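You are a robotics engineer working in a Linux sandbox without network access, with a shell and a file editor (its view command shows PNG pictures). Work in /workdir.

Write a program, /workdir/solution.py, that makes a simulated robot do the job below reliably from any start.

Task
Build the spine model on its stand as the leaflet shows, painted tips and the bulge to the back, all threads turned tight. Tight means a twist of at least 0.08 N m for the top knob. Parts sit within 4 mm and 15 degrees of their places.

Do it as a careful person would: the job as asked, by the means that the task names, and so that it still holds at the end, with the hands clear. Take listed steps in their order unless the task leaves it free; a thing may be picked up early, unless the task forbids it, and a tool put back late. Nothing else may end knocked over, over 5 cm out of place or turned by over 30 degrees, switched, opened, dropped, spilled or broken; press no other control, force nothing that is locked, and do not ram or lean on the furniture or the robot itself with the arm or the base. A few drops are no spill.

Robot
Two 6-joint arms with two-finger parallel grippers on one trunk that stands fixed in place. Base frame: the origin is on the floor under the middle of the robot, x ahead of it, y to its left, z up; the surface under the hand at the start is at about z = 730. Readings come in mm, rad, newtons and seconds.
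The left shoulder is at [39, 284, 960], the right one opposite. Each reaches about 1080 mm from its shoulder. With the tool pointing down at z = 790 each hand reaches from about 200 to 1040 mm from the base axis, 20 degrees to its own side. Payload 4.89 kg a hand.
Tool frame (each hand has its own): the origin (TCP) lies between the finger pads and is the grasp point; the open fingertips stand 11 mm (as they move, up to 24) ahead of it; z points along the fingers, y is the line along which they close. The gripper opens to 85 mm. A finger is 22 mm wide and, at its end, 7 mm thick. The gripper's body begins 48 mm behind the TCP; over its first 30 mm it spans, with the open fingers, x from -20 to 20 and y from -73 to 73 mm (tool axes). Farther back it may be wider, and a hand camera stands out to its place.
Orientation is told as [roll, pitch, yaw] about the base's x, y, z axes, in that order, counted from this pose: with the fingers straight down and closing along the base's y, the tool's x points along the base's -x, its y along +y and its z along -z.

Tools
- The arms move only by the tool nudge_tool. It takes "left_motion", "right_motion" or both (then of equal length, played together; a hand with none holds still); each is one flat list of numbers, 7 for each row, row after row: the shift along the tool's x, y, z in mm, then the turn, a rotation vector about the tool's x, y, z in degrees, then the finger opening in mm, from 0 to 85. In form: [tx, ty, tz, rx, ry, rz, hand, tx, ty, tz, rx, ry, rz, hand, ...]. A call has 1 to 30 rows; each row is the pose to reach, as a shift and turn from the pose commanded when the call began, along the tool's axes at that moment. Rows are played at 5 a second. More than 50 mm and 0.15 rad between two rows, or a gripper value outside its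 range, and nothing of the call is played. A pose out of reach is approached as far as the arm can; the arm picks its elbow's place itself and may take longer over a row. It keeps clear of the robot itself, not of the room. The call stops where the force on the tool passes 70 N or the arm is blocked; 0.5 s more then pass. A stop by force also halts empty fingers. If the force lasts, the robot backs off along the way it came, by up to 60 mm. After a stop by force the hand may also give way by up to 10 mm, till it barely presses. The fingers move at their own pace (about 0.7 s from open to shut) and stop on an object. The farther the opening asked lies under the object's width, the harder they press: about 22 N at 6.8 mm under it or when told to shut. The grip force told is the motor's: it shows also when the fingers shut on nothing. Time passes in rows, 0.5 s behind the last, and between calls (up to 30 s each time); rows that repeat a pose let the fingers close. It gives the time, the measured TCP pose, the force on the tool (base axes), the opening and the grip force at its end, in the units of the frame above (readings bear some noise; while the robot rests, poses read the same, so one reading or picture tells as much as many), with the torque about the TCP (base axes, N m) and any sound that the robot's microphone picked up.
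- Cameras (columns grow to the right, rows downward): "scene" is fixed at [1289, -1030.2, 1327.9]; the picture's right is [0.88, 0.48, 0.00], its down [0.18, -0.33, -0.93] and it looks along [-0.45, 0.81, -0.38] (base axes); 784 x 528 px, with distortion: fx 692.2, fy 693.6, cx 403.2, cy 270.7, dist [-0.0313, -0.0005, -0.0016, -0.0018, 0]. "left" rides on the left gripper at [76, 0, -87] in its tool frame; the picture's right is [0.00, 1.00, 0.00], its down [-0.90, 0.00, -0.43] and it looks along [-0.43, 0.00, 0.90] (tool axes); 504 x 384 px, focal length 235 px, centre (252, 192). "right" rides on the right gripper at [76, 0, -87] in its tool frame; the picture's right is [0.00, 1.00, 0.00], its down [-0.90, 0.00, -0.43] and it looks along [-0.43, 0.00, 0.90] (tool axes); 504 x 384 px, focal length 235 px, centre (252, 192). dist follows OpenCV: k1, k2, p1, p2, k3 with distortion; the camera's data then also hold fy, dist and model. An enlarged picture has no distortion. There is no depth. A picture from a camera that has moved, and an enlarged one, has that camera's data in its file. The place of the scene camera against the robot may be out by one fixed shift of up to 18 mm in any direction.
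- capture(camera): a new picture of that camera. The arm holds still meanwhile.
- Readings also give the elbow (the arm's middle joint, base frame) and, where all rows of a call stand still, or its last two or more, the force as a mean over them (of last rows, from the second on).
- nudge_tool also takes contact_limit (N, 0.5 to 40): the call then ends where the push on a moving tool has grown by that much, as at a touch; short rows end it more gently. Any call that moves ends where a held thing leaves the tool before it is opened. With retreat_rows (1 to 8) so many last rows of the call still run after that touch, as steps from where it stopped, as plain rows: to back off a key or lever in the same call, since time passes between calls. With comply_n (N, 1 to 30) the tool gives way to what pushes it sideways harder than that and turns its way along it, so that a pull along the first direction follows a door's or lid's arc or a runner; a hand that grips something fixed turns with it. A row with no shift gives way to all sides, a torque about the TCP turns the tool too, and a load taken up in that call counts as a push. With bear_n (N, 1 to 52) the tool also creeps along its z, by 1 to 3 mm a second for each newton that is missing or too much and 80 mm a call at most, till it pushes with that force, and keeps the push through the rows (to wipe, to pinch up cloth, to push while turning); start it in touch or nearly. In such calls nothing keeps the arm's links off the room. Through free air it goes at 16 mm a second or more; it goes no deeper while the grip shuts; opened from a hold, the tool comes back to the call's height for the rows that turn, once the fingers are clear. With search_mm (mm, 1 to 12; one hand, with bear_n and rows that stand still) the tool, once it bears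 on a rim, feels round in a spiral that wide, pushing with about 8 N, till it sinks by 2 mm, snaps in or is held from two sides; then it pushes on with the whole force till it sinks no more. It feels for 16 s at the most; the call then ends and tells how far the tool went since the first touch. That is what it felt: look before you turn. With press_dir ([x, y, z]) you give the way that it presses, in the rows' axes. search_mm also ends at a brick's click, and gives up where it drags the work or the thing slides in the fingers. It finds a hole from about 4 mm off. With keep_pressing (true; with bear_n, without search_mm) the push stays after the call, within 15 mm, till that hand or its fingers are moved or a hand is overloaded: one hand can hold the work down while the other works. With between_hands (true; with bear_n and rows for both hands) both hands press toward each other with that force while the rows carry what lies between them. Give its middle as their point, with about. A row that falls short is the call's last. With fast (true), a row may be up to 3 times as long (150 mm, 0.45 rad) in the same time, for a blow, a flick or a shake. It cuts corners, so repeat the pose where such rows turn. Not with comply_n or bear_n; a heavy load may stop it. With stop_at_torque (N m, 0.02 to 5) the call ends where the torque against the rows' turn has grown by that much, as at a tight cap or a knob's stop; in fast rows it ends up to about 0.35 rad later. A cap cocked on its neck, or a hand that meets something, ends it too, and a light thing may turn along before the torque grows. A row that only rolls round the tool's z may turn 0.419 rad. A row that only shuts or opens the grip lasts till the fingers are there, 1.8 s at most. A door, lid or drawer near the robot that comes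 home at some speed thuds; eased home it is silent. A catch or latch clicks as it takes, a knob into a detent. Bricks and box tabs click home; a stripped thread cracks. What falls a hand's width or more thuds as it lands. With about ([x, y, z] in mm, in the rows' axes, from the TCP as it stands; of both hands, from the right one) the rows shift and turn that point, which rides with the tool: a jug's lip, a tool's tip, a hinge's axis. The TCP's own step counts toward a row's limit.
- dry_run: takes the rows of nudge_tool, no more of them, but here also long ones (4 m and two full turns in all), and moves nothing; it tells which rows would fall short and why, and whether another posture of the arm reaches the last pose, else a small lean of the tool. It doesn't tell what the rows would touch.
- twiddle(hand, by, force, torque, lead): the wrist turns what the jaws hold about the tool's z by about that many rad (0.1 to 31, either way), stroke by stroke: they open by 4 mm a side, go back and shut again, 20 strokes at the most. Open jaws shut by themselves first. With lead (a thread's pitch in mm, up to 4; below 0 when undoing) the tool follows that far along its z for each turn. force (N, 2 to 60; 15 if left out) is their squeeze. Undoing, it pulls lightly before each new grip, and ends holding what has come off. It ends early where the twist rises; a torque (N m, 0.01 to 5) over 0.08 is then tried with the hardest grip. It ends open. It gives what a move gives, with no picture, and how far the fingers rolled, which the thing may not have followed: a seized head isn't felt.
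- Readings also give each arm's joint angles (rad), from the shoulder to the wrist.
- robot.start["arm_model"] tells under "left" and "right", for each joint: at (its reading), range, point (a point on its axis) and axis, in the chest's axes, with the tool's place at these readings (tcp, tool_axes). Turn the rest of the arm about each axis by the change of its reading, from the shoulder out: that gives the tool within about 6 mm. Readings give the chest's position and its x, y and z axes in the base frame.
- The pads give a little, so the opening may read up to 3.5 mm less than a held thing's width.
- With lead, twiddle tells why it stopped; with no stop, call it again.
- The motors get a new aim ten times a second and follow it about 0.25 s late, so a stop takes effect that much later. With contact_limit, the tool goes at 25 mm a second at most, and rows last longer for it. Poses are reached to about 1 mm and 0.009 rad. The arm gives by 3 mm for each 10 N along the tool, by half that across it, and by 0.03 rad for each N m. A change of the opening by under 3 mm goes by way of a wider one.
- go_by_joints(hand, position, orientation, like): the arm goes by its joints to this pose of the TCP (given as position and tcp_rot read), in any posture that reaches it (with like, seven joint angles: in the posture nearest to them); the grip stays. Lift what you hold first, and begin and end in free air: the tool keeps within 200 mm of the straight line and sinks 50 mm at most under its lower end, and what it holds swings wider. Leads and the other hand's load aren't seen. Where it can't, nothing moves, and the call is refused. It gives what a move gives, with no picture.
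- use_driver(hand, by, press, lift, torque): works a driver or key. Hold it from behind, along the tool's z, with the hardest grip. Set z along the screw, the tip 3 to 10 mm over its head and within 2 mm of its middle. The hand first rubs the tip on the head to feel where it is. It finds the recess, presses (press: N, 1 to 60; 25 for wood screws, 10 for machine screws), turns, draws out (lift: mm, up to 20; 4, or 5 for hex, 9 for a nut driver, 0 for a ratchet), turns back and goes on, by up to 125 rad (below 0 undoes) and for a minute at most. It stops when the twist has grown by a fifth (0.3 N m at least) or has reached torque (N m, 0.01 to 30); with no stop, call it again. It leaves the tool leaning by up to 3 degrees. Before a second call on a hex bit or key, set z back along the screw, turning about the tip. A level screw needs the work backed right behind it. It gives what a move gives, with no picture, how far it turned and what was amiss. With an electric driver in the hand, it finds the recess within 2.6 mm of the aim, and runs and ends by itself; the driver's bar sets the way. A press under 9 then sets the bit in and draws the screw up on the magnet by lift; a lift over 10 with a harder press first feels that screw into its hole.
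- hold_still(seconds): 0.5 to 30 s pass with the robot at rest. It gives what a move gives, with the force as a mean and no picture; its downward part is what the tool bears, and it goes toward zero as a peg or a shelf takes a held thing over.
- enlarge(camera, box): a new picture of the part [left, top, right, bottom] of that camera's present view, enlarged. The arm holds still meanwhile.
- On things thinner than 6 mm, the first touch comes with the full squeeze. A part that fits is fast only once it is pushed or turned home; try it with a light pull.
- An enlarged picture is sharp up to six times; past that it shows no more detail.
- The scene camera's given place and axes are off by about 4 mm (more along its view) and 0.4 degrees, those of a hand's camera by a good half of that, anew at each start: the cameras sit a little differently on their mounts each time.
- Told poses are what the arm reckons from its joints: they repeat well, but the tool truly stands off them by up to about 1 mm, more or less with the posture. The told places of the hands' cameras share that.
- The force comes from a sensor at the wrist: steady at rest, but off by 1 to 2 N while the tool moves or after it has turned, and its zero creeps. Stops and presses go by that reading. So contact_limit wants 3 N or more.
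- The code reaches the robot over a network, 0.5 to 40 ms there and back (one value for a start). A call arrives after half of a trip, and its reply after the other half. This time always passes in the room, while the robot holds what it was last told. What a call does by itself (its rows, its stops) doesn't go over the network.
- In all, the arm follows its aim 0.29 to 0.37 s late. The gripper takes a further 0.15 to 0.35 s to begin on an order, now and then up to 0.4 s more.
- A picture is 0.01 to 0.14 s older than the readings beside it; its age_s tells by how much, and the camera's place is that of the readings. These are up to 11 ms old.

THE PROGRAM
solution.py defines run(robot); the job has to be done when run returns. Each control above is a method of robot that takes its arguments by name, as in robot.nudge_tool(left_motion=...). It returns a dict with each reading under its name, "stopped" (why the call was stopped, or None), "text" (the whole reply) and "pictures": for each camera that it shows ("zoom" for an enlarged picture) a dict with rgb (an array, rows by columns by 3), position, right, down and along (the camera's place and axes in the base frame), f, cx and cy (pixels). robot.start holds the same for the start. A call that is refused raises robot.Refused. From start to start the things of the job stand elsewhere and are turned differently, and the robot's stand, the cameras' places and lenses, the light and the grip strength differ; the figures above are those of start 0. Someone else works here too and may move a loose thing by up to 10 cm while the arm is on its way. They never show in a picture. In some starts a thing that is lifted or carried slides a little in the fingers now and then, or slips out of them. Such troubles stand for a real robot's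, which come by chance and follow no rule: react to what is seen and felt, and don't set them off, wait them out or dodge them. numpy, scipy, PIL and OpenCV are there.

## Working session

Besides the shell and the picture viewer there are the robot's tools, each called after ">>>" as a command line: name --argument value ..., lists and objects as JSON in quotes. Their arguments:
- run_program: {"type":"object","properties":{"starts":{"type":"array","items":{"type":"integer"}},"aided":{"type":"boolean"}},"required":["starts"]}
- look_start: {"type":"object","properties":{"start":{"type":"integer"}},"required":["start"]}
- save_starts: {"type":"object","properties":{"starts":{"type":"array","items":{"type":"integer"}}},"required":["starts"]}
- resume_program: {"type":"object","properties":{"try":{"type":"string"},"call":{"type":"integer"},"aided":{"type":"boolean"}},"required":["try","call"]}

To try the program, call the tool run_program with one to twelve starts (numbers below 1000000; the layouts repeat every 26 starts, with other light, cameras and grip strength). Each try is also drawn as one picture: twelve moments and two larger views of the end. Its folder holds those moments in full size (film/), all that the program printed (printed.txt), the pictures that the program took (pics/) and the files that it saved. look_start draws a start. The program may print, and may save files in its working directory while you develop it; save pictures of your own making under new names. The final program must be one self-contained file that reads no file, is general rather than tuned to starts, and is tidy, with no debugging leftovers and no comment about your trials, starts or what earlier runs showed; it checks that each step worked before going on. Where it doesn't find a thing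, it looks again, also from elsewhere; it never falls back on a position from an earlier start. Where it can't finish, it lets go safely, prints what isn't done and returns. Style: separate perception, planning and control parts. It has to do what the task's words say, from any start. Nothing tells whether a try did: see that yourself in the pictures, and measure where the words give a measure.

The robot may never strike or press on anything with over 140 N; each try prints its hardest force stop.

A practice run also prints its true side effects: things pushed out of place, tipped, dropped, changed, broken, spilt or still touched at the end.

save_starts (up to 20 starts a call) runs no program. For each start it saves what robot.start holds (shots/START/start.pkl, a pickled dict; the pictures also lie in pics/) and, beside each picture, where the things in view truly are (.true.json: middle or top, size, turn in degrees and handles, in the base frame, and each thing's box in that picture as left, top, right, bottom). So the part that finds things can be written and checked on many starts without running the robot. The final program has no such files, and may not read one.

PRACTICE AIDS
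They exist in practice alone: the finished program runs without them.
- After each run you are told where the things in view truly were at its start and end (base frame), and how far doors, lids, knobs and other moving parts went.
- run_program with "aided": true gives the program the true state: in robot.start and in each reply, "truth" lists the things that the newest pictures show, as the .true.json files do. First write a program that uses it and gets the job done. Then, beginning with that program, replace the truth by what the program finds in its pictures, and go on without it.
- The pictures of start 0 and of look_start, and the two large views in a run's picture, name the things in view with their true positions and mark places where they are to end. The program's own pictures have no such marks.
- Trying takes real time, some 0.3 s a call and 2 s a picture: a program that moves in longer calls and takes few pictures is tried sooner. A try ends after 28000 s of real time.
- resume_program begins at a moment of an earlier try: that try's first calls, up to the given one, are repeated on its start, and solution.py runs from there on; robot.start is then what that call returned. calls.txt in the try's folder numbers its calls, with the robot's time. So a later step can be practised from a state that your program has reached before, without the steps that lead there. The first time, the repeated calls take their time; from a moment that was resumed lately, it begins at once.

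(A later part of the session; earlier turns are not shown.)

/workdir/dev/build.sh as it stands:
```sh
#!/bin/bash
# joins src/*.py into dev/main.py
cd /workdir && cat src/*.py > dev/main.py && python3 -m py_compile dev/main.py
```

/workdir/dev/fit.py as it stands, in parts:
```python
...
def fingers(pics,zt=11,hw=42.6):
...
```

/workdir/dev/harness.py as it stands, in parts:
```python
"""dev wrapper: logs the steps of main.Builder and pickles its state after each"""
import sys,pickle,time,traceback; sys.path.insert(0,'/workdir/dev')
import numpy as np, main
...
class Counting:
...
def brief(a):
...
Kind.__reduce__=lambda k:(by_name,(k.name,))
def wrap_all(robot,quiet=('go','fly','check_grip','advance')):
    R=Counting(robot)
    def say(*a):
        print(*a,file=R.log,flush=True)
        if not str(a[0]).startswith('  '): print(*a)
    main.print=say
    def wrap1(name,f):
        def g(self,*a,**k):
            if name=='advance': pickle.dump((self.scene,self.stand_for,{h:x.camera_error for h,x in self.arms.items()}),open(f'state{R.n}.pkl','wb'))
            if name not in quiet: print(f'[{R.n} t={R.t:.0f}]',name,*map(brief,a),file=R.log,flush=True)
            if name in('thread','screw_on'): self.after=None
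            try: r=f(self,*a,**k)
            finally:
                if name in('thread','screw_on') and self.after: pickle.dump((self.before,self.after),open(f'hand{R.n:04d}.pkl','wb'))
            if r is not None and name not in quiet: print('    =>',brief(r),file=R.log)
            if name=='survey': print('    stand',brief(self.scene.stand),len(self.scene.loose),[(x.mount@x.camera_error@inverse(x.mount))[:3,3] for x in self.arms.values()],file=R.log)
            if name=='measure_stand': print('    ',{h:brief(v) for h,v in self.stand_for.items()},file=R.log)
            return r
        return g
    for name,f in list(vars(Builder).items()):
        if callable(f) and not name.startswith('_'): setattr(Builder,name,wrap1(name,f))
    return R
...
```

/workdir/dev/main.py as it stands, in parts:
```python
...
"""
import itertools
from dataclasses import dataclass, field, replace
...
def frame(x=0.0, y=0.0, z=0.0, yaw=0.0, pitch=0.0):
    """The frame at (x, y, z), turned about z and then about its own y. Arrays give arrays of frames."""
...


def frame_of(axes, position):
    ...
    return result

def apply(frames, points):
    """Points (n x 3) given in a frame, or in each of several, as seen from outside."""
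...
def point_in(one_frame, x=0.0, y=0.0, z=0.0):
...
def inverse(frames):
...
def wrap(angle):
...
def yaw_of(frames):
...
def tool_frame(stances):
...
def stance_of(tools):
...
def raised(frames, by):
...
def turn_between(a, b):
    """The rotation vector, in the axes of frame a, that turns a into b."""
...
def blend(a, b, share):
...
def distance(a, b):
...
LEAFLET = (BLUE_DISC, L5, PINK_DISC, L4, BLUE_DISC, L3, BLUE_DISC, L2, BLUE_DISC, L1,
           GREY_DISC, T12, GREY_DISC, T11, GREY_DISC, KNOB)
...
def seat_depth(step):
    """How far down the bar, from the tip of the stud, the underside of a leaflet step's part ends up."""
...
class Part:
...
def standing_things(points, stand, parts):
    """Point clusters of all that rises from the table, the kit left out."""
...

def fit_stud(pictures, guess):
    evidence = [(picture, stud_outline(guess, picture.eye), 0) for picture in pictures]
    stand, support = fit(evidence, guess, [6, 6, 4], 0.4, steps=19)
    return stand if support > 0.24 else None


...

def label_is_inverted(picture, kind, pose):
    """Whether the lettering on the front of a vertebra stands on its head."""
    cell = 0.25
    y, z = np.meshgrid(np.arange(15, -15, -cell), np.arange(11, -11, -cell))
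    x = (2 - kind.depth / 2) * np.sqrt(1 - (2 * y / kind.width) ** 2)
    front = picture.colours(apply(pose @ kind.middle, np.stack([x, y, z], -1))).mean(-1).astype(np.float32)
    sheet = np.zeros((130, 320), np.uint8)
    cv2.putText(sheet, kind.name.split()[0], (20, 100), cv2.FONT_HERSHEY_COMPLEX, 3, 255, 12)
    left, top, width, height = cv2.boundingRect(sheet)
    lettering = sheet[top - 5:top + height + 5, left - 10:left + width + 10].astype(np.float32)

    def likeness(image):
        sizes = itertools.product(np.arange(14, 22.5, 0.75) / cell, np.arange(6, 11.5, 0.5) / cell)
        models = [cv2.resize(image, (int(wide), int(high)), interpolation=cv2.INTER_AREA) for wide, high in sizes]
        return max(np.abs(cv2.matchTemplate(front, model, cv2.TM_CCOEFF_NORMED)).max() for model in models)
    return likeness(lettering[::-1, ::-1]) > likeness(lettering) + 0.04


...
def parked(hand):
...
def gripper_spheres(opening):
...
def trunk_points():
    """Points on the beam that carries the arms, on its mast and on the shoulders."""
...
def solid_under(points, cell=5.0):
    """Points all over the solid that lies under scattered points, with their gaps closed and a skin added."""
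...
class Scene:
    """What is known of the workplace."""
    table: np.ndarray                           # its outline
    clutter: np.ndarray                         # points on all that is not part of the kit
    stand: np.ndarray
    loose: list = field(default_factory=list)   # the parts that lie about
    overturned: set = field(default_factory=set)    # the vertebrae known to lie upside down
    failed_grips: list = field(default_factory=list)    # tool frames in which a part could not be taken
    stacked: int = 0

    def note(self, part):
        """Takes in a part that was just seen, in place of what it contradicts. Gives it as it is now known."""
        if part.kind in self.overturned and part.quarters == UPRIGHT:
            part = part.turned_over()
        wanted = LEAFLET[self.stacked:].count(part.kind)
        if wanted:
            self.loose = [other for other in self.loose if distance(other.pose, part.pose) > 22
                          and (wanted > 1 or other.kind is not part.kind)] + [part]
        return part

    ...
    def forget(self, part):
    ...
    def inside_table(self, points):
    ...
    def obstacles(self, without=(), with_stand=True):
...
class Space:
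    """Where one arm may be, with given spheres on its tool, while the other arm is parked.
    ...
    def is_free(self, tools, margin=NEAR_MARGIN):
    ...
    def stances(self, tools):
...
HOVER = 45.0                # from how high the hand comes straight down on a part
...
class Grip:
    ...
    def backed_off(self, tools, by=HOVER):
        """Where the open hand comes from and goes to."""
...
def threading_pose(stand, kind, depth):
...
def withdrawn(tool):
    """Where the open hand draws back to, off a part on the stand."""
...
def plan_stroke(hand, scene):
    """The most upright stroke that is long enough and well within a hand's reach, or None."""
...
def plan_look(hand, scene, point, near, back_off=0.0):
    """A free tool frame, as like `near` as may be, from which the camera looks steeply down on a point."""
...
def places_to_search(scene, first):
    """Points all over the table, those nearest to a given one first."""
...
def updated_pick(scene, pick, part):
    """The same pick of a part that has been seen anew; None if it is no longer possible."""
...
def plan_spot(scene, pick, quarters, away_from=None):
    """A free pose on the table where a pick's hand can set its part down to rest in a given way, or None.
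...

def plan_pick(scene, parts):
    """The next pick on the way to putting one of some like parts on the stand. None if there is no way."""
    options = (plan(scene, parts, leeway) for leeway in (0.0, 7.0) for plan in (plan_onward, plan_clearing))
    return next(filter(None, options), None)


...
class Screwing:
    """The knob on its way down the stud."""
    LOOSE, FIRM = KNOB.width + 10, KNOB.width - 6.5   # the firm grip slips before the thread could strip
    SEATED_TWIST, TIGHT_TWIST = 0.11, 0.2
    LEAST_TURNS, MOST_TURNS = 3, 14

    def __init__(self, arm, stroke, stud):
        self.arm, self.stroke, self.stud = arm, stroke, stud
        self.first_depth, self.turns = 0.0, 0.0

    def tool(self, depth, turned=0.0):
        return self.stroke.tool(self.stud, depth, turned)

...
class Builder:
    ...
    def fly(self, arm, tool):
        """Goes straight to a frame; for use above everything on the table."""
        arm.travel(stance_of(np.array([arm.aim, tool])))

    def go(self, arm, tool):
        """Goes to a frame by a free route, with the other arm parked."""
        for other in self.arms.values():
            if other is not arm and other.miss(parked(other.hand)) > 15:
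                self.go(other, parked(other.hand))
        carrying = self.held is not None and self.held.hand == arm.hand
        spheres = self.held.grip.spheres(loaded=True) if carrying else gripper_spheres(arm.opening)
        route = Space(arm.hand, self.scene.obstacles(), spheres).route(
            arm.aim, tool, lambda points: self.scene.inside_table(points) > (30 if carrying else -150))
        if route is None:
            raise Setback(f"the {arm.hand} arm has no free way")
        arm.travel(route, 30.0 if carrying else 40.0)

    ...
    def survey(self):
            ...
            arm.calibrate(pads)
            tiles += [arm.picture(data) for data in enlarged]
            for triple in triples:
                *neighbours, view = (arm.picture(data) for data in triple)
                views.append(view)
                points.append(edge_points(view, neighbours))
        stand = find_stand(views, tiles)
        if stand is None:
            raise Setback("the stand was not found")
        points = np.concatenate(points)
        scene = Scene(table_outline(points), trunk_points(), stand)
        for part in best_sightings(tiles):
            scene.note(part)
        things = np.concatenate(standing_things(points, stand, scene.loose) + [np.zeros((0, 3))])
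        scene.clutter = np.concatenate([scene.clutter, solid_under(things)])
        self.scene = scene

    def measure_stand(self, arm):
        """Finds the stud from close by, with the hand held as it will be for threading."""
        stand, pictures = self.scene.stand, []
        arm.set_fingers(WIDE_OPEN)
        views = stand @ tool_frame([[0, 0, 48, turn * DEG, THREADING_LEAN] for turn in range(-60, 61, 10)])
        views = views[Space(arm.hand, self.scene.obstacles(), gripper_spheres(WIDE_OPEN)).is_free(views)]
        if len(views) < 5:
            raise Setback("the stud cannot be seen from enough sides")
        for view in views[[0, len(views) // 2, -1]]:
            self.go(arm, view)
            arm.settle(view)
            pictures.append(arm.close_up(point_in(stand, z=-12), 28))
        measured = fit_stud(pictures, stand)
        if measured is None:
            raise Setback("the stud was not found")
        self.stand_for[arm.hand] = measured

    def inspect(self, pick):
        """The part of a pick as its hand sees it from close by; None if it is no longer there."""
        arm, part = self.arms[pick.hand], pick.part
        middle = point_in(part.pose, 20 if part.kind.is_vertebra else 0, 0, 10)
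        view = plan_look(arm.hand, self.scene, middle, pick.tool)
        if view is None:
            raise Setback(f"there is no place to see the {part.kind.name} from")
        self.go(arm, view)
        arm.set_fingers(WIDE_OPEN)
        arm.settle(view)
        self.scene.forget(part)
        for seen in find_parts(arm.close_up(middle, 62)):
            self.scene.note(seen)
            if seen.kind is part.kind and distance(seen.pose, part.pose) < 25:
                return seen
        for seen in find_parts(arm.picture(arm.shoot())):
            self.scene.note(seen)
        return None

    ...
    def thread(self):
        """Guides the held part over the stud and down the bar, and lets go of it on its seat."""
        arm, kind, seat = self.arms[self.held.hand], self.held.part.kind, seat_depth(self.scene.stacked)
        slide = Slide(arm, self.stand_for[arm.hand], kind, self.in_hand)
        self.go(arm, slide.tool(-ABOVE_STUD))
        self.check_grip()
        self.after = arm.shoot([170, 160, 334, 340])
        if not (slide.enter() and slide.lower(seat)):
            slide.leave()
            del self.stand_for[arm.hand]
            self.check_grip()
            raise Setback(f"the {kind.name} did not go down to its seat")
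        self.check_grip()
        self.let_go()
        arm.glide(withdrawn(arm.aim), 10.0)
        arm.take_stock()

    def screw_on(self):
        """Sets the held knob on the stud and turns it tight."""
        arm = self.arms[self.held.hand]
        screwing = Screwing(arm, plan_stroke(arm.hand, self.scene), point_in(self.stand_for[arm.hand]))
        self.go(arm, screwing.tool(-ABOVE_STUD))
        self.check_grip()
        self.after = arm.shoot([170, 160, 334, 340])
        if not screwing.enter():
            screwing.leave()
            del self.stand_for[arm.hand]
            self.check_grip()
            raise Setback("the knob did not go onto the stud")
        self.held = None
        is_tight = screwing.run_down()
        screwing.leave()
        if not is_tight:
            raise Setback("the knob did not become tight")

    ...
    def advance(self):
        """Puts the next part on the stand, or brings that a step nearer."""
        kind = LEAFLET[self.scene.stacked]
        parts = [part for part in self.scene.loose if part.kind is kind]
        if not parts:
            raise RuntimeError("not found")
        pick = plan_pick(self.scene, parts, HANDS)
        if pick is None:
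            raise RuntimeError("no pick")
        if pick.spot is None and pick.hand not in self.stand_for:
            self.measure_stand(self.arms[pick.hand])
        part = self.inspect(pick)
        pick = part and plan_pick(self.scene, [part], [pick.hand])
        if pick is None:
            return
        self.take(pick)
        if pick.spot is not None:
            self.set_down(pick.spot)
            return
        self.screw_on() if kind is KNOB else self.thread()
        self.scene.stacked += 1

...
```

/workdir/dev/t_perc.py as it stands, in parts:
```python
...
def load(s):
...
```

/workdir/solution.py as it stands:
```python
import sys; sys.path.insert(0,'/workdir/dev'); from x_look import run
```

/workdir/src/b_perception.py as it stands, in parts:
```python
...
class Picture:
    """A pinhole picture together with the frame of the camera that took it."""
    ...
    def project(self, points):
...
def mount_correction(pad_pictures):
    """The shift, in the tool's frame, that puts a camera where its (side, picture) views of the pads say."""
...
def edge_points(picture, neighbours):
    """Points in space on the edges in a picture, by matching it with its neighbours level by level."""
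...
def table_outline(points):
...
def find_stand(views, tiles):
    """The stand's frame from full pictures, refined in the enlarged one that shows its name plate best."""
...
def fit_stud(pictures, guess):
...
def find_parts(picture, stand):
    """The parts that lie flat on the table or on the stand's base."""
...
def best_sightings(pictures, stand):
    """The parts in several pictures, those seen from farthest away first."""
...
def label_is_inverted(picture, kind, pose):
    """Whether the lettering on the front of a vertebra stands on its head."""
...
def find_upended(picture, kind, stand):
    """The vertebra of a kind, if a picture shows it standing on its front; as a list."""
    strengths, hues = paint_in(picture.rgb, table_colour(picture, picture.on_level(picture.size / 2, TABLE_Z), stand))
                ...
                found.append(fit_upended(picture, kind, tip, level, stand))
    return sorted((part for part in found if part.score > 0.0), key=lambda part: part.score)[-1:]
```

```bash
cd /workdir && sed -i 's/if part.score > 0.0), key/if part.score > 0.62), key/' src/b_perception.py && cat > src/d_control.py <<'E'


# ======================================================================================================
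# Control
# ======================================================================================================

ROWS_PER_CALL = 30
PICTURE_SIZE = np.array([504, 384])
PAD_BOXES = {-1: [100, 215, 200, 315], 1: [304, 215, 404, 315]}
SQUEEZE = 10.0              # how far under a part's width the fingers are told to close


class Setback(Exception):
    """A step did not go as planned; it may be tried again."""


class Slipped(Setback):
    """The held part has left the fingers."""


def camera_of(data):
    return frame_of(np.array([data["right"], data["down"], data["along"]], float).T, data["position"])


class Arm:
    """One arm with its gripper and camera."""

    def __init__(self, robot, hand):
        self.robot, self.hand, self.reading = robot, hand, robot.start
        self.aim = self.pose        # the pose last commanded, which rows are counted from
        self.opening = min(self.width, WIDE_OPEN)
        self.is_holding = False
        self.lens = self.shoot()
        self.mount = inverse(self.pose) @ camera_of(self.lens)
        self.camera_error = np.eye(4)

    @property
    def pose(self):
        turn = Rotation.from_euler("xyz", self.reading[f"{self.hand}_tcp_rot"]).as_matrix()
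        return frame_of(turn, self.reading[f"{self.hand}_position"]) @ FINGERS_DOWN

    @property
    def force(self):
        return np.array(self.reading[f"{self.hand}_force"], float)

    @property
    def twist(self):
        """The torque on the tool about the vertical."""
        return float(self.reading[f"{self.hand}_moment"][2])

    @property
    def width(self):
        return float(self.reading[f"{self.hand}_gripper_width"])

    # ---- Pictures

    def shoot(self, box=None):
        if box is None:
            return self.robot.capture(camera=self.hand)["pictures"][self.hand]
        return self.robot.enlarge(camera=self.hand, box=[int(edge) for edge in box])["pictures"]["zoom"]

    def picture(self, data):
        return Picture(data, camera_of(data) @ self.camera_error)

    def close_up(self, point, radius):
        view = Picture(self.lens, self.pose @ self.mount)
        pixels = view.project(point + radius * np.concatenate([view.camera[:3, :3].T, -view.camera[:3, :3].T]))
        box = [*np.clip(pixels.min(0), 0, PICTURE_SIZE - 40), *np.clip(pixels.max(0), 40, PICTURE_SIZE)]
        return self.picture(self.shoot(box))

    def pad_pictures(self):
        shots = [(side, self.shoot(box)) for side, box in PAD_BOXES.items()]
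        return [(side, Picture(data, inverse(self.pose) @ camera_of(data))) for side, data in shots]

    def calibrate(self, pad_pictures):
        self.camera_error = inverse(self.mount) @ mount_correction(pad_pictures) @ self.mount

    # ---- Motion

    def play(self, tools, **options):
        """Goes through tool frames, one a row. Tells whether it got to the end without a stop."""
        for first in range(0, len(tools), ROWS_PER_CALL):
            some, rows = list(tools[first:first + ROWS_PER_CALL]), []
            for tool in some:
                rows += [*point_in(inverse(self.aim) @ tool), *turn_between(self.aim, tool) / DEG, self.opening]
            self.reading = self.robot.nudge_tool(**{f"{self.hand}_motion": [float(value) for value in rows]}, **options)
            stop = self.reading["stopped"]
            if not stop:
                self.aim = some[-1]
            elif "on the row's line" in stop:
                passed = [blend(a, b, share) for a, b in zip([self.aim] + some, some) for share in np.linspace(0, 1, 9)]
                self.aim = min(passed, key=self.miss)
            else:
                self.aim = self.pose
            if self.is_holding and self.width < self.opening + 2:
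                self.is_holding = False
                raise Slipped(f"a part slipped out of the {self.hand} hand")
            if stop:
                return False
        return True

    def miss(self, tool):
        """How far the tool stands off a frame; a degree counts as a mm."""
        return distance(self.pose, tool) + np.linalg.norm(turn_between(self.pose, tool)) / DEG

    def glide(self, goal, step=15.0, **options):
        count = max(distance(self.aim, goal) / step, np.linalg.norm(turn_between(self.aim, goal)) / 0.12, 1)
        count = int(np.ceil(count))
        return self.play([blend(self.aim, goal, (row + 1) / count) for row in range(count)], **options)

    def take_stock(self, trust=1.0):
        """In free air the tool is about where it was told to be, which stops errors in the aim from adding up."""
        self.aim = frame_of(blend(self.aim, self.pose, 0.3)[:3, :3], point_in(blend(self.aim, self.pose, trust)))

    def travel(self, stances):
        """Moves through free air by straight steps in stance."""
        step = 30.0 if self.is_holding else 40.0
        for a, b in zip(stances, stances[1:]):
            count = int(max(np.linalg.norm(b[:3] - a[:3]) / step, np.linalg.norm(b[3:] - a[3:]) / 0.115)) + 1
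            shares = np.r_[np.arange(0.5, count), count] / count
            if not self.play(tool_frame(a + shares[:, None] * (b - a))) or self.miss(self.aim) > 15:
                self.aim = self.pose
                raise Setback(f"the {self.hand} arm was held up on its way")
            self.take_stock()

    def settle(self, goal):
        """Goes a short way through free air, which tells more exactly where the tool is."""
        self.glide(goal, 10.0)
        self.take_stock(0.5)

    # ---- The fingers

    def set_fingers(self, opening):
        self.opening, self.is_holding = opening, False
        self.play([self.aim])

    def close_on(self, width, squeeze=SQUEEZE):
        """Tells whether the fingers met something of that width."""
        self.set_fingers(width - squeeze)
        return abs(self.width - width) < 3.5


class Slide:
    """A part on its way down the bar."""

    def __init__(self, arm, stand, grip, in_hand):
        self.arm, self.stand, self.grip, self.in_hand = arm, stand, grip, in_hand
        self.shift = np.zeros(2)    # found by feel: to the stand's back and to its left

    def tool(self, depth):
        return threading_pose(self.stand @ frame(*self.shift), self.grip.kind, depth) @ self.in_hand

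    @property
    def depth(self):
        depths = np.arange(-ABOVE_STUD - 10, seat_depth(0) + 20, 5.0)
        return float(np.interp(-self.arm.pose[2, 3], [-self.tool(depth)[2, 3] for depth in depths], depths))

    def move(self, depth, step, **options):
        start = self.depth
        depths = np.linspace(start, depth, int(abs(depth - start) / step) + 2)[1:]
        return self.arm.play([self.tool(each) for each in depths], **options)

    def coax(self, depth, step, push):
        """Goes to a depth in gentle pushes, giving way to the bar, while they gain. Tells whether it got there."""
        while True:
            start = self.depth
            self.move(start + np.clip(depth - start, -60, 60), step, contact_limit=push)
            sideways = (self.arm.force @ self.stand[:3, :3])[:2]
            self.shift += np.sign(sideways) * np.clip(0.25 * (np.abs(sideways) - 1.5), 0, 1.2)
            left = abs(depth - self.depth)
            if left < 2.5 or left > abs(depth - start) - 1:
                return left < 2.5

    def enter(self):
        """Feels the slot over the stud and then over the bar's wider end. Tells whether it went on."""
        untried = [[2.0, -2.0, 4.0, -4.0, 6.0, -6.0], [2.0, -2.0, 3.5, -3.5]]
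        self.arm.settle(self.tool(-9))
        while not self.coax(STUD_LENGTH + 7, 1.0, 4):
            axis = int(self.depth > STUD_LENGTH / 2)
            self.move(self.depth - 5, 3.0)
            if not untried[axis]:
                return False
            self.shift[axis] = untried[axis].pop(0)
            self.arm.glide(self.tool(self.depth), 4.0)
        return True

    def lower(self, seat):
        """Follows the bar. Tells whether the part came to rest at the depth of its seat."""
        if self.depth < seat - 8 and not self.coax(seat - 6, 4.0, 10):
            return False
        for _ in range(2):
            if not self.move(seat + 6, 0.7, contact_limit=4) and abs(self.depth - seat) < 3:
                return True
        return False

    def feel_for(self, seat):
        """Lets a part on the bar find its seat by itself, and feels for it there. Tells whether it sits."""
        for depth in (STUD_LENGTH, seat):
            if depth == seat or self.depth < depth:
                self.arm.set_fingers(self.grip.opening)
                is_there = self.coax(depth - 1.5, 4.0, 6) and self.arm.close_on(self.grip.width)
        return is_there and self.lower(seat)

    def leave(self):
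        """Draws the part up off the stud. Tells whether it came."""
        return self.coax(-ABOVE_STUD, 4.0, 8)


class Screwing:
    """The knob on its way down the stud."""
    LOOSE = KNOB.width + 10
    SQUEEZE = 6.5               # this grip slips before the thread could strip
    STOP_TWIST, FINAL_TWIST, TIGHT_TWIST = 0.2, 0.25, 0.16
    LEAST_TURNS, MOST_TURNS = 3, 10

    def __init__(self, arm, stroke, stud):
        self.arm, self.stroke, self.stud = arm, stroke, stud
        self.first_depth, self.turns = STUD_LENGTH / 2, 0.0

    def tool(self, depth, turned=0.0):
        return self.stroke.tool(self.stud, depth, turned)

    def following(self, turned):
        """The tool's frame so far into a stroke, as deep as the knob has come by then."""
        depth = self.first_depth + THREAD_PITCH * (self.turns + turned / (2 * np.pi))
        return self.tool(np.minimum(depth, STUD_LENGTH - 0.5), turned)

    @property
    def turned(self):
        return wrap(self.stroke.heading - yaw_of(self.arm.aim))

    @property
    def offset(self):
        """From the stud's tip to the underside of the held knob."""
        return point_in(self.arm.pose) - point_in(self.tool(0.0))

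    def enter(self):
        """Feels the knob's hole onto the stud. Tells whether it is on; if not, the hand is back above it."""
        arm = self.arm
        arm.settle(self.tool(-7))
        if not arm.glide(self.tool(10), 0.6, contact_limit=3):
            if self.offset[2] > -4.5:
                arm.play([arm.aim] * 5, bear_n=5, search_mm=5, press_dir=[float(-axis) for axis in arm.aim[2, :3]])
                arm.aim = arm.pose
            if 3.5 < -self.offset[2] < 9:
                self.first_depth = -self.offset[2]
                self.stud = self.stud + self.offset * [0.4, 0.4, 0]
                return True
        return not arm.glide(raised(arm.aim, ABOVE_STUD - self.offset[2]), 2.0, contact_limit=8)

    def let_go(self):
        """Opens the fingers, learning from how they pushed where the stud is. Gives the twist they held against."""
        force, twist = self.arm.force, self.arm.twist
        self.arm.set_fingers(self.LOOSE)
        self.stud = self.stud + np.clip((force - self.arm.force) * [0.06, 0.06, 0], -0.3, 0.3)
        return twist - self.arm.twist

    def take_hold(self):
        """Swings the open hand back and grips the knob. Gives the twist that was read before the grip."""
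        arm = self.arm
        arm.play(self.following(np.linspace(self.turned, 0, int(abs(self.turned) / 0.13) + 2)[1:]))
        arm.take_stock(0.7)
        arm.settle(self.following(0.0))
        unloaded = arm.twist
        if not arm.close_on(KNOB.width, self.SQUEEZE):
            raise Slipped("the knob is not on the stud")
        return unloaded

    def run_down(self):
        """Turns the knob stroke by stroke. Tells whether it ended tight, after as many turns as it should."""
        stroke = np.linspace(0, self.stroke.sweep, round(self.stroke.sweep / (6 * DEG)) + 1)[1:]
        last_turn, hard_strokes = self.turns + self.MOST_TURNS, 0
        while self.turns < last_turn and hard_strokes < 12:
            self.take_hold()
            self.arm.play(self.following(stroke), stop_at_torque=self.STOP_TWIST)
            self.let_go()
            self.turns += self.turned / (2 * np.pi)
            if self.turned < 30 * DEG:
                hard_strokes += 1
                if self.tighten() >= self.TIGHT_TWIST and self.turns >= self.LEAST_TURNS:
                    return True
        return False

    def tighten(self):
        """Turns on in small steps till the knob resists firmly, and lets go. Gives the twist it held against."""
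        unloaded = self.take_hold()
        for turned in np.arange(1, 25) * DEG:
            self.arm.play([self.following(turned)])
            if self.arm.twist - unloaded >= self.FINAL_TWIST:
                break
        self.turns += self.turned / (2 * np.pi)
        return self.let_go()

    def leave(self):
        self.arm.set_fingers(self.LOOSE)
        self.arm.settle(self.tool(-ABOVE_STUD, self.turned))
E
cat > src/e_task.py <<'E'


# ======================================================================================================
# The job
# ======================================================================================================

STATIONS = ((400, 200, -5), (600, 130, 0), (770, 170, 15), (750, 400, 10))  # x, y to the hand's side, lean in degrees
TILES = ([20, 0, 290, 206], [214, 0, 484, 206])
ATTEMPTS = 24       # for each step of the leaflet
SURVEYS = 4


class DeadEnd(Exception):
    """Trying again would not help."""


class Builder:
    def __init__(self, robot):
        self.robot = robot
        self.arms = {hand: Arm(robot, hand) for hand in HANDS}
        self.scene = Scene()
        self.surveys = 0
        self.stand_for = {}     # the stand as each hand has measured it
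        self.doubts = []        # places where things are not as the scene has them
        self.held = None        # the pick whose part is in a hand
        self.in_hand = None     # how far the tool stands off its planned hold on that part
        self.screwing = None    # set while the knob is on the stud

    # ---- Moving about

    def fly(self, arm, tool):
        """Goes straight to a frame; for use above everything on the table."""
        arm.travel(stance_of(np.array([arm.aim, tool])))

    def go(self, arm, tool):
        """Goes to a frame by a free route, with the other arm parked."""
        for other in self.arms.values():
            if other is not arm:
                self.park(other)
        spheres = self.held.grip.spheres(loaded=True) if arm.is_holding else gripper_spheres(arm.opening)
        route = Space(arm.hand, self.scene.obstacles(), spheres).route(
            arm.aim, tool, lambda points: self.scene.inside_table(points) > (50 if arm.is_holding else -150))
        if route is None:
            raise Setback(f"the {arm.hand} arm has no free way")
        arm.travel(route)

    def park(self, arm):
        if arm.miss(parked(arm.hand)) > 15:
            self.go(arm, parked(arm.hand))

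    # ---- Looking

    def scan(self, arm, nearer):
        """Pictures from above one side of the table: triples of full ones from places close by, and enlarged ones."""
        triples, tiles, pads = [], [], []
        for x, y, lean in STATIONS:
            triples.append([])
            for back, out in ((40, 0), (0, 40), (0, 0)):
                self.fly(arm, tool_frame([x - back - nearer, SIDE[arm.hand] * (y + out - nearer), SURVEY_Z, 0, lean * DEG]))
                triples[-1].append(arm.shoot())
            tiles += [arm.shoot(box) for box in TILES]
            pads += arm.pad_pictures()
        self.fly(arm, parked(arm.hand))
        arm.calibrate(pads)
        return [[arm.picture(data) for data in triple] for triple in triples], [arm.picture(data) for data in tiles]

    def survey(self):
        """Looks over the whole table with both hands, each time from other places, and draws up the scene."""
        scene = self.scene
        if self.surveys == SURVEYS:
            raise DeadEnd("the stand cannot be made out")
        for arm in self.arms.values():
            if scene.stand is not None:
                self.park(arm)
            self.fly(arm, raised(arm.aim, SURVEY_Z - arm.aim[2, 3]))
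            self.fly(arm, parked(arm.hand))
            arm.set_fingers(WIDE_OPEN)
        scans = [self.scan(arm, 20 * self.surveys) for arm in self.arms.values()]
        triples, tiles = (left + right for left, right in zip(*scans))
        self.surveys += 1
        self.stand_for = {}
        scene.stand = find_stand([triple[-1] for triple in triples], tiles)
        if scene.stand is None:
            raise Setback("the stand was not found")
        points = np.concatenate([edge_points(view, neighbours) for *neighbours, view in triples])
        scene.table, scene.loose, scene.failed_grips = table_outline(points), [], []
        for part in best_sightings(tiles, scene.stand):
            scene.note(part)
        scene.map_clutter(points)
        if self.surveys == 1 and len(scene.loose) < len(LEAFLET):
            self.search(lambda: len(scene.loose) >= len(LEAFLET), point_in(scene.stand))
            scene.map_clutter(points)

    def measure_stand(self, arm):
        """Finds the stud from close by, with the hand held as it will be for threading."""
        stand, pictures = self.scene.stand, []
        views = stand @ tool_frame([[0, 0, 48, turn * DEG, THREADING_LEAN] for turn in range(-60, 61, 10)])
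        views = views[Space(arm.hand, self.scene.obstacles(), gripper_spheres(WIDE_OPEN)).is_free(views)]
        if len(views) < 3:
            raise Setback("the stud cannot be seen from enough sides")
        for view in views[[0, len(views) // 2, -1]]:
            self.go(arm, view)
            arm.set_fingers(WIDE_OPEN)
            pictures.append(arm.close_up(point_in(stand, z=-12), 28))
        measured = fit_stud(pictures, stand)
        if measured is None:
            self.survey()
            raise Setback("the stud was not where it had been")
        self.stand_for[arm.hand] = measured

    def look_at(self, arm, point, near, radius, back_off=0.0):
        """Notes the parts that lie around a point, and gives them. None if the hand cannot see there."""
        scene = self.scene
        view = plan_look(arm.hand, scene, point, near, back_off)
        if view is None:
            return None
        self.go(arm, view)
        arm.set_fingers(WIDE_OPEN)
        picture = arm.close_up(point, radius)
        parts = find_parts(picture, scene.stand)
        if scene.wanted.is_vertebra and not any(part.kind is scene.wanted for part in parts):
            parts += find_upended(picture, scene.wanted, scene.stand)
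        return [scene.note(part) for part in parts]

    def look_around(self, point):
        for arm in sorted(self.arms.values(), key=lambda each: np.linalg.norm(point_in(each.aim) - point)):
            with contextlib.suppress(Setback):
                if self.look_at(arm, np.append(point[:2], TABLE_Z), arm.aim, 150, back_off=170) is not None:
                    return

    def search(self, is_found, first):
        for point in places_to_search(self.scene, first):
            if is_found():
                return
            self.look_around(point)

    def inspect(self, pick):
        """A pick made exact by a close look at its part; None if it has to be planned anew."""
        part = pick.part
        seen = self.look_at(self.arms[pick.hand], part.centre, pick.tool, 62)
        if seen is None:
            raise Setback(f"there is no place to see the {part.kind.name} from")
        self.scene.forget(part)
        for other in seen:
            if other.kind is part.kind and distance(other.pose, part.pose) < 20:
                return updated_pick(self.scene, pick, other)
        self.doubts.append(part.centre)
        return None

    # ---- Handling parts

    def take(self, pick):
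        arm, grip, part = self.arms[pick.hand], pick.grip, pick.part
        arm.opening = grip.opening
        self.go(arm, grip.backed_off(pick.tool))
        arm.settle(grip.backed_off(pick.tool, HOVER - 10))
        fault = None
        if not arm.glide(pick.tool, 3.0, contact_limit=5) and arm.miss(pick.tool) > 2.5:
            fault = f"the fingers met something on their way to the {part.kind.name}"
        elif not arm.close_on(grip.width):
            fault = f"the fingers did not close on the {part.kind.name}"
        elif part.kind.is_vertebra and pick.spot is None and label_is_inverted(arm.close_up(point_in(part.pose, -12, 0, 12), 25), part):
            fault = f"the {part.kind.name} lies upside down"
            self.scene.overturned.add(part.kind)
            self.scene.note(part)
        if fault:
            arm.set_fingers(grip.opening)
            arm.settle(grip.backed_off(pick.tool))
            self.doubts.append(part.centre)
            raise Setback(fault)
        self.held, arm.is_holding = pick, True
        self.in_hand = frame(*point_in(inverse(pick.tool) @ arm.pose) * [1, 0, 1])
        self.scene.forget(part)
        arm.settle(raised(pick.tool, HOVER + 5))

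    def set_down(self, spot, insist=False):
        """Lowers the held part till it touches, and lets go; if something is in the way, only when insisting."""
        arm, grip = self.arms[self.held.hand], self.held.grip
        part, tool = Part(grip.kind, spot), spot @ grip.hold
        self.go(arm, raised(tool, HOVER))
        arm.settle(raised(tool, HOVER - 10))
        if arm.glide(raised(tool, 4), 3.0, contact_limit=4):
            arm.glide(raised(tool, -2), 0.8, contact_limit=3)
        if arm.pose[2, 3] > tool[2, 3] + 6:
            self.doubts.append(part.centre)
            if not insist:
                arm.settle(raised(tool, HOVER))
                raise Setback(f"something lies where the {grip.kind.name} was to be set down")
        arm.set_fingers(grip.opening)
        self.held = None
        if part.quarters != UPSIDE_DOWN:
            self.scene.overturned.discard(part.kind)
        self.scene.note(part)
        arm.settle(grip.backed_off(arm.aim))

    def put_aside(self):
        """Sets the held part down on a free spot, or else where it came from."""
        pick = self.held
        spot = plan_spot(self.scene, pick, pick.part.quarters, away_from=self.doubts)
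        self.set_down(pick.part.pose if spot is None else spot, insist=True)

    def note_loss(self):
        """Takes in that the part has left the hand, and raises a low hand clear of it."""
        arm = self.screwing.arm if self.held is None else self.arms[self.held.hand]
        pick, self.held, self.screwing = self.held, None, None
        self.doubts.append(point_in(arm.pose))
        if pick is not None:
            self.scene.overturned.discard(pick.part.kind)
            if arm.pose[2, 3] < TABLE_Z + 70:
                arm.set_fingers(pick.grip.opening)
                arm.settle(pick.grip.backed_off(arm.aim))

    # ---- Building

    def thread(self):
        """Guides the held part over the stud and down the bar, and lets go of it on its seat."""
        arm, grip, seat = self.arms[self.held.hand], self.held.grip, seat_depth(self.scene.stacked)
        slide = Slide(arm, self.stand_for[arm.hand], grip, self.in_hand)
        self.go(arm, slide.tool(-ABOVE_STUD))
        sits = False
        with contextlib.suppress(Slipped):
            if slide.enter():
                self.stand_for[arm.hand] = slide.stand @ frame(*np.clip(slide.shift / 2, -1, 1))
                sits = slide.lower(seat)
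            elif slide.leave():
                del self.stand_for[arm.hand]
                raise Setback(f"the {grip.kind.name} did not go onto the bar")
        sits = sits or slide.feel_for(seat)
        arm.set_fingers(grip.opening)
        arm.settle(withdrawn(arm.aim))
        if not sits:
            raise Slipped(f"the {grip.kind.name} did not reach its seat")
        self.held = None
        self.scene.stack_one()

    def start_knob(self):
        """Sets the held knob on the stud."""
        arm = self.arms[self.held.hand]
        screwing = Screwing(arm, plan_stroke(arm.hand, self.scene), point_in(self.stand_for[arm.hand]))
        self.go(arm, screwing.tool(-ABOVE_STUD))
        with contextlib.suppress(Slipped):
            if not screwing.enter():
                del self.stand_for[arm.hand]
                raise Setback("the knob did not go onto the stud")
        screwing.let_go()
        self.held, self.screwing = None, screwing

    def tighten_knob(self):
        try:
            is_tight = self.screwing.run_down() or self.screwing.run_down()
        finally:
            self.screwing.leave()
        if not is_tight:
            raise DeadEnd("the knob is on the stud, but does not come down tight")
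        self.scene.stack_one()

    def find_pick(self):
        """Plans the next pick, looking again, and farther afield, while there is none."""
        scene = self.scene
        place = self.doubts[-1] if self.doubts else point_in(scene.stand)
        while self.doubts:
            self.look_around(self.doubts.pop())
        self.search(scene.candidates, place)
        pick = plan_pick(scene)
        if pick is None and self.surveys < SURVEYS:
            self.survey()
            pick = plan_pick(scene)
        if pick is None:
            raise DeadEnd(f"the {scene.wanted.name} " + ("cannot be reached" if scene.candidates() else "is nowhere to be seen"))
        return pick

    def advance(self):
        """Puts the next part on the stand, or brings that a step nearer."""
        if self.scene.stand is None:
            self.survey()
        if self.screwing is not None:
            self.tighten_knob()
            return
        pick = self.find_pick()
        self.scene.failed_grips.append(pick.tool)
        if pick.spot is None and pick.hand not in self.stand_for:
            self.measure_stand(self.arms[pick.hand])
        self.scene.failed_grips.pop()
        pick = self.inspect(pick)
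        if pick is None:
            return
        self.take(pick)
        if pick.spot is not None:
            self.set_down(pick.spot)
        elif pick.part.kind is KNOB:
            self.start_knob()
        else:
            self.thread()

    def attempt(self, action):
        """Frees the hands and does something. Tells whether that went without a setback."""
        try:
            if self.held is not None:
                self.put_aside()
            action()
            return True
        except (Setback, self.robot.Refused) as setback:
            print(f"Setback: {setback}.")
            if isinstance(setback, Slipped):
                self.note_loss()
            return False

    def build(self):
        for step, kind in enumerate(LEAFLET):
            for _ in range(ATTEMPTS):
                self.attempt(self.advance)
                if self.scene.stacked > step:
                    break
            else:
                raise DeadEnd(f"the {kind.name} could not be put on")

    def stand_clear(self):
        """Leaves both hands empty and parked."""
        for _ in range(3):
            if self.attempt(lambda: [self.park(arm) for arm in self.arms.values()]):
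                return


def run(robot):
    builder = Builder(robot)
    try:
        builder.build()
        print("The spine model is built and its knob is tight.")
    except DeadEnd as reason:
        left = ", ".join(kind.name for kind in LEAFLET[builder.scene.stacked:])
        print(f"Not finished: {reason}. Still to do: {left}.")
    builder.stand_clear()
E
```

```text
(no output)
```

```bash
cd /workdir && cat > dev/ed.py <<'E'
class Ed:
    def __init__(s,p): s.p='/workdir/'+p;s.s=open(s.p).read()
    def __call__(s,a,b):
        assert s.s.count(a)==1,(s.s.count(a),a); s.s=s.s.replace(a,b); s.save()
    def cut(s,a,b,new):
        i=s.s.index(a);j=s.s.index(b,i) if b else len(s.s); s.s=s.s[:i]+new+s.s[j:]; s.save()
    def save(s): open(s.p,'w').write(s.s)
A,B,C,D,T=(Ed('src/'+n+'.py') for n in('a_kit','b_perception','c_planning','d_control','e_task'))
E
cd dev && python3 - <<'E'
from ed import *
A('import itertools','import contextlib\nimport itertools')
B('''def label_is_inverted(picture, kind, pose):
    """Whether the lettering on the front of a vertebra stands on its head."""
    cell = 0.25''','''def label_is_inverted(picture, part):
    """Whether the lettering on the front of a vertebra stands on its head."""
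    kind, cell = part.kind, 0.25''')
B('apply(pose @ kind.middle, np.stack([x, y, z], -1))','apply(part.pose @ kind.middle, np.stack([x, y, z], -1))')
B('''    return stand if support > 0.24 else None''','''    return raised(stand, guess[2, 3] - stand[2, 3]) if support > 0.24 else None''')
B('''def fit_stud(pictures, guess):
''','''def fit_stud(pictures, guess):
    """The stand's frame from close views of its stud; its height is known better than they tell it."""
''')
C.cut('''    table: np.ndarray                           # its outline''','''    def note(self''','''    stand: np.ndarray = None
    table: np.ndarray = None                                    # its outline
    clutter: np.ndarray = field(default_factory=trunk_points)   # points on all that is not part of the kit
    loose: list = field(default_factory=list)                   # the parts that lie about
    overturned: set = field(default_factory=set)                # the vertebrae known to lie upside down
    failed_grips: list = field(default_factory=list)            # tool frames not to be tried again for this step
    stacked: int = 0

    @property
    def wanted(self):
        return LEAFLET[self.stacked]

    def candidates(self):
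        return [part for part in self.loose if part.kind is self.wanted]

    def stack_one(self):
        self.stacked += 1
        self.loose = [part for part in self.loose if part.kind in LEAFLET[self.stacked:]]
        self.failed_grips = []

    def map_clutter(self, points):
        things = standing_things(points, self.stand, self.loose)
        self.clutter = np.concatenate([trunk_points(), solid_under(np.concatenate([points[:0], *things]))])

''')
C('''def plan_pick(scene, parts):
    """The next pick on the way to putting one of some like parts on the stand. None if there is no way."""
    options = (plan(scene, parts, leeway) for leeway in (0.0, 7.0) for plan in (plan_onward, plan_clearing))
''','''def plan_pick(scene):
    """The next pick on the way to putting the wanted part on the stand. None if there is no way."""
    parts = scene.candidates()
    options = (plan(scene, parts, leeway) for leeway in (0.0, 7.0) for plan in (plan_onward, plan_clearing) if parts)
''')
T('''            self.scene.overturned.add(part.kind)
            self.scene.note(part)
        if fault:''','''            self.scene.overturned.add(part.kind)
        self.scene.forget(part)
        if fault:''')
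T('''        self.scene.forget(part)
        arm.settle(raised(pick.tool, HOVER + 5))
''','''        arm.settle(raised(pick.tool, HOVER + 5))

    def fetch(self, pick):
        """Takes a part, unless a close look shows that the pick has to be planned anew. Tells whether it did."""
        try:
            if pick.spot is None and pick.hand not in self.stand_for:
                self.measure_stand(self.arms[pick.hand])
            pick = self.inspect(pick)
            if pick is not None:
                self.take(pick)
            return pick is not None
        except Setback:
            self.scene.failed_grips.append(pick.tool)
            raise
''')
T.cut('''        self.scene.failed_grips.append(pick.tool)
        if pick.spot is None and pick.hand''','''        if pick.spot is not None:
            self.set_down''','''        if not self.fetch(pick):
            return
''')
T('''            self.survey()
            raise Setback("the stud was not where it had been")
        self.stand_for[arm.hand] = measured''','''            self.survey()
            measured = self.scene.stand
            if distance(measured, stand) > 6:
                raise Setback("the stand has been moved")
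        self.stand_for[arm.hand] = measured''')
T('self.screwing.run_down() or self.screwing.run_down()','self.screwing.run_down()')
D('LEAST_TURNS, MOST_TURNS = 3, 10','LEAST_TURNS, MOST_TURNS = 3, 14')
D('''        last_turn, hard_strokes = self.turns + self.MOST_TURNS, 0
        while self.turns < last_turn and''','''        hard_strokes = 0
        while self.turns < self.MOST_TURNS and''')
E
cd /workdir; bash dev/build.sh; python3 - <<'E'
s=open('/workdir/dev/harness.py').read()
i=s.index('def wrap_all')
s=s[:i]+'''def wrap_all(robot,quiet=('go','fly','park','advance','attempt','fetch','scan','look_at','build','find_pick','search')):
    R=Counting(robot)
    def say(*a):
        print('!!',*a,file=R.log,flush=True); print(R.n,*a)
    main.print=say
    def wrap1(name,f):
        def g(self,*a,**k):
            if name=='advance': pickle.dump((self.scene,self.stand_for,{h:x.camera_error for h,x in self.arms.items()},self.doubts),open(f'state{R.n}.pkl','wb'))
            if name not in quiet: print(f'[{R.n} t={R.t:.0f}]',name,*map(brief,a),file=R.log,flush=True)
            r=f(self,*a,**k)
            if r is not None and name not in quiet: print('    =>',name,brief(r),*((round(self.depth,1),self.shift) if isinstance(self,Slide) else (round(self.turns,2),self.first_depth,self.stud) if isinstance(self,Screwing) else ()),file=R.log)
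            if name=='look_at' and r is not None: print('    saw',[brief(x) for x in r],file=R.log)
            if name=='survey': print('    stand',brief(self.scene.stand),len(self.scene.loose),[(x.mount@x.camera_error@inverse(x.mount))[:3,3] for x in self.arms.values()],file=R.log)
            if name=='measure_stand': print('    ',{h:brief(v) for h,v in self.stand_for.items()},file=R.log)
            return r
        return g
    for name,f in list(vars(Builder).items()):
        if callable(f) and not name.startswith('_'): setattr(Builder,name,wrap1(name,f))
    for c,names in((Slide,('enter','lower','feel_for','leave')),(Screwing,('enter','tighten','run_down'))):
        for name in names: setattr(c,name,wrap1(name,getattr(c,name)))
    return R
def run(robot): main.run(wrap_all(robot))
def restore(robot,path):
    R=wrap_all(robot);b=Builder(R);b.scene,b.stand_for,err,*d=pickle.load(open('/workdir/runs/'+path,'rb'))
    b.surveys=1
    if d: b.doubts=d[0]
    else: b.scene.overturned=set();b.scene.failed_grips=[]
    for h,x in b.arms.items(): x.camera_error=err[h]
    return R,b
def finish(b):
    try: b.build();print('built')
    except DeadEnd as e: print('DEAD END',e)
    b.stand_clear()
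'''
open('/workdir/dev/harness.py','w').write(s)
E
echo "import sys; sys.path.insert(0,'/workdir/dev'); from harness import run" > solution.py; python3 -m pyflakes dev/main.py; cat dev/t_plan.py | head -50
```

```text
from t_parts import *
def scene_of(s):
    import os
    f=f'/tmp/scene{s}.pkl'
    if os.path.exists(f): return pickle.load(open(f,'rb'))
    D,P=load(s);pts=np.load(f'/tmp/pts{s}.npy');tiles=[P[k] for k in P if 'tile' in k]
    S=find_stand([P[h,k,2] for h in HANDS for k in range(4)],tiles);print(S[:3,3],yaw_of(S)/DEG)
    sc=Scene(table_outline(pts),trunk_points(),S)
    for p in best_sightings(tiles): sc.note(p)
    sc.clutter=np.concatenate([sc.clutter,solid_under(np.concatenate(standing_things(pts,S,sc.loose)))]);print(len(sc.clutter),len(sc.loose))
    pickle.dump(sc,open(f,'wb'));return sc
def rekind(sc):
    for p in sc.loose: p.kind=[k for k in LEAFLET if k.name==p.kind.name][0]
    return sc
def dry(sc,n=15):
    cur={h:parked(h) for h in HANDS};log=[]
    def go(h,t,sph,car=False):
        for o in HANDS:
            if o!=h and distance(cur[o],parked(o))>1: go(o,parked(o),gripper_spheres(60))
        t0=time.time();r=Space(h,sc.obstacles(),sph).route(cur[h],t,lambda p:sc.inside_table(p)>(30 if car else -150));cur[h]=t
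        log.append('NOROUTE' if r is None else f'{len(r)-2}'+(f'({time.time()-t0:.0f}s)' if time.time()-t0>1.5 else ''))
    tries=0
    while sc.stacked<n:
        k=LEAFLET[sc.stacked];t0=time.time();parts=[p for p in sc.loose if p.kind is k];pk=plan_pick(sc,parts,HANDS);tp=time.time()-t0;log.clear();tries+=1
        if pk is None or tries>4: print('NO PICK',k.name,[p.pose[:2,3] for p in parts]);sc.forget(parts[0]);sc.stacked+=1;tries=0;continue
        v=plan_look(pk.hand,sc,point_in(pk.part.pose,20*pk.part.kind.is_vertebra,0,10),pk.tool)
        go(pk.hand,v,gripper_spheres(85));go(pk.hand,raised(pk.tool,45),pk.grip.spheres());sc.forget(pk.part);cur[pk.hand]=raised(pk.tool,55)
        if pk.spot is not None: go(pk.hand,raised(pk.spot@pk.grip.hold,45),pk.grip.spheres(True),True);sc.note(Part(pk.part.kind,pk.spot))
        elif k is KNOB: sc.stacked+=1
        else: go(pk.hand,threading_pose(sc.stand,k,-22),pk.grip.spheres(True),True);cur[pk.hand]=withdrawn(threading_pose(sc.stand,k,seat_depth(sc.stacked)));sc.stacked+=1;tries=0
        print(pk.part.kind.name[:4],pk.hand[0],round(pk.grip.turn/DEG),round(pk.grip.lean/DEG),'look',round(stance_of(v)[4]/DEG),'' if pk.spot is None else f'SHIFT {distance(pk.spot,pk.part.pose):.0f}',f'{tp:.1f}s',*log,end=' | ')
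    print()
if __name__=='__main__':
    for s in map(int,sys.argv[1:]): print('==',s);dry(rekind(scene_of(s)))
def why(sc,p,n=6):
    ob=sc.obstacles(without=(p,));rows=[];print(p.kind.name,p.pose[:2,3],round(yaw_of(p.pose)/DEG))
    for h in HANDS:
        for g in shifting_grips(p.kind):
            t=raised(p.pose@g.hold,np.linspace(0,45,4));sp=Space(h,ob,g.spheres());G=sp.gaps(t);i=np.unravel_index(G.argmin(),G.shape)
            S=np.concatenate([posture(h,t).spheres,placed(t,sp.tool_spheres)],1)[i]
            rows.append((G.min(),h,round(g.turn/DEG),round(g.lean/DEG),'slack',posture(h,t).slack.min().round(),'sph',int(i[1]),S.round(),ob.data[ob.query(S[:3])[1]].round()))
    for r in sorted(rows,key=lambda r:-r[0])[:n]: print('  ',round(r[0],1),*r[1:])
python3.13: No module named pyflakes
```

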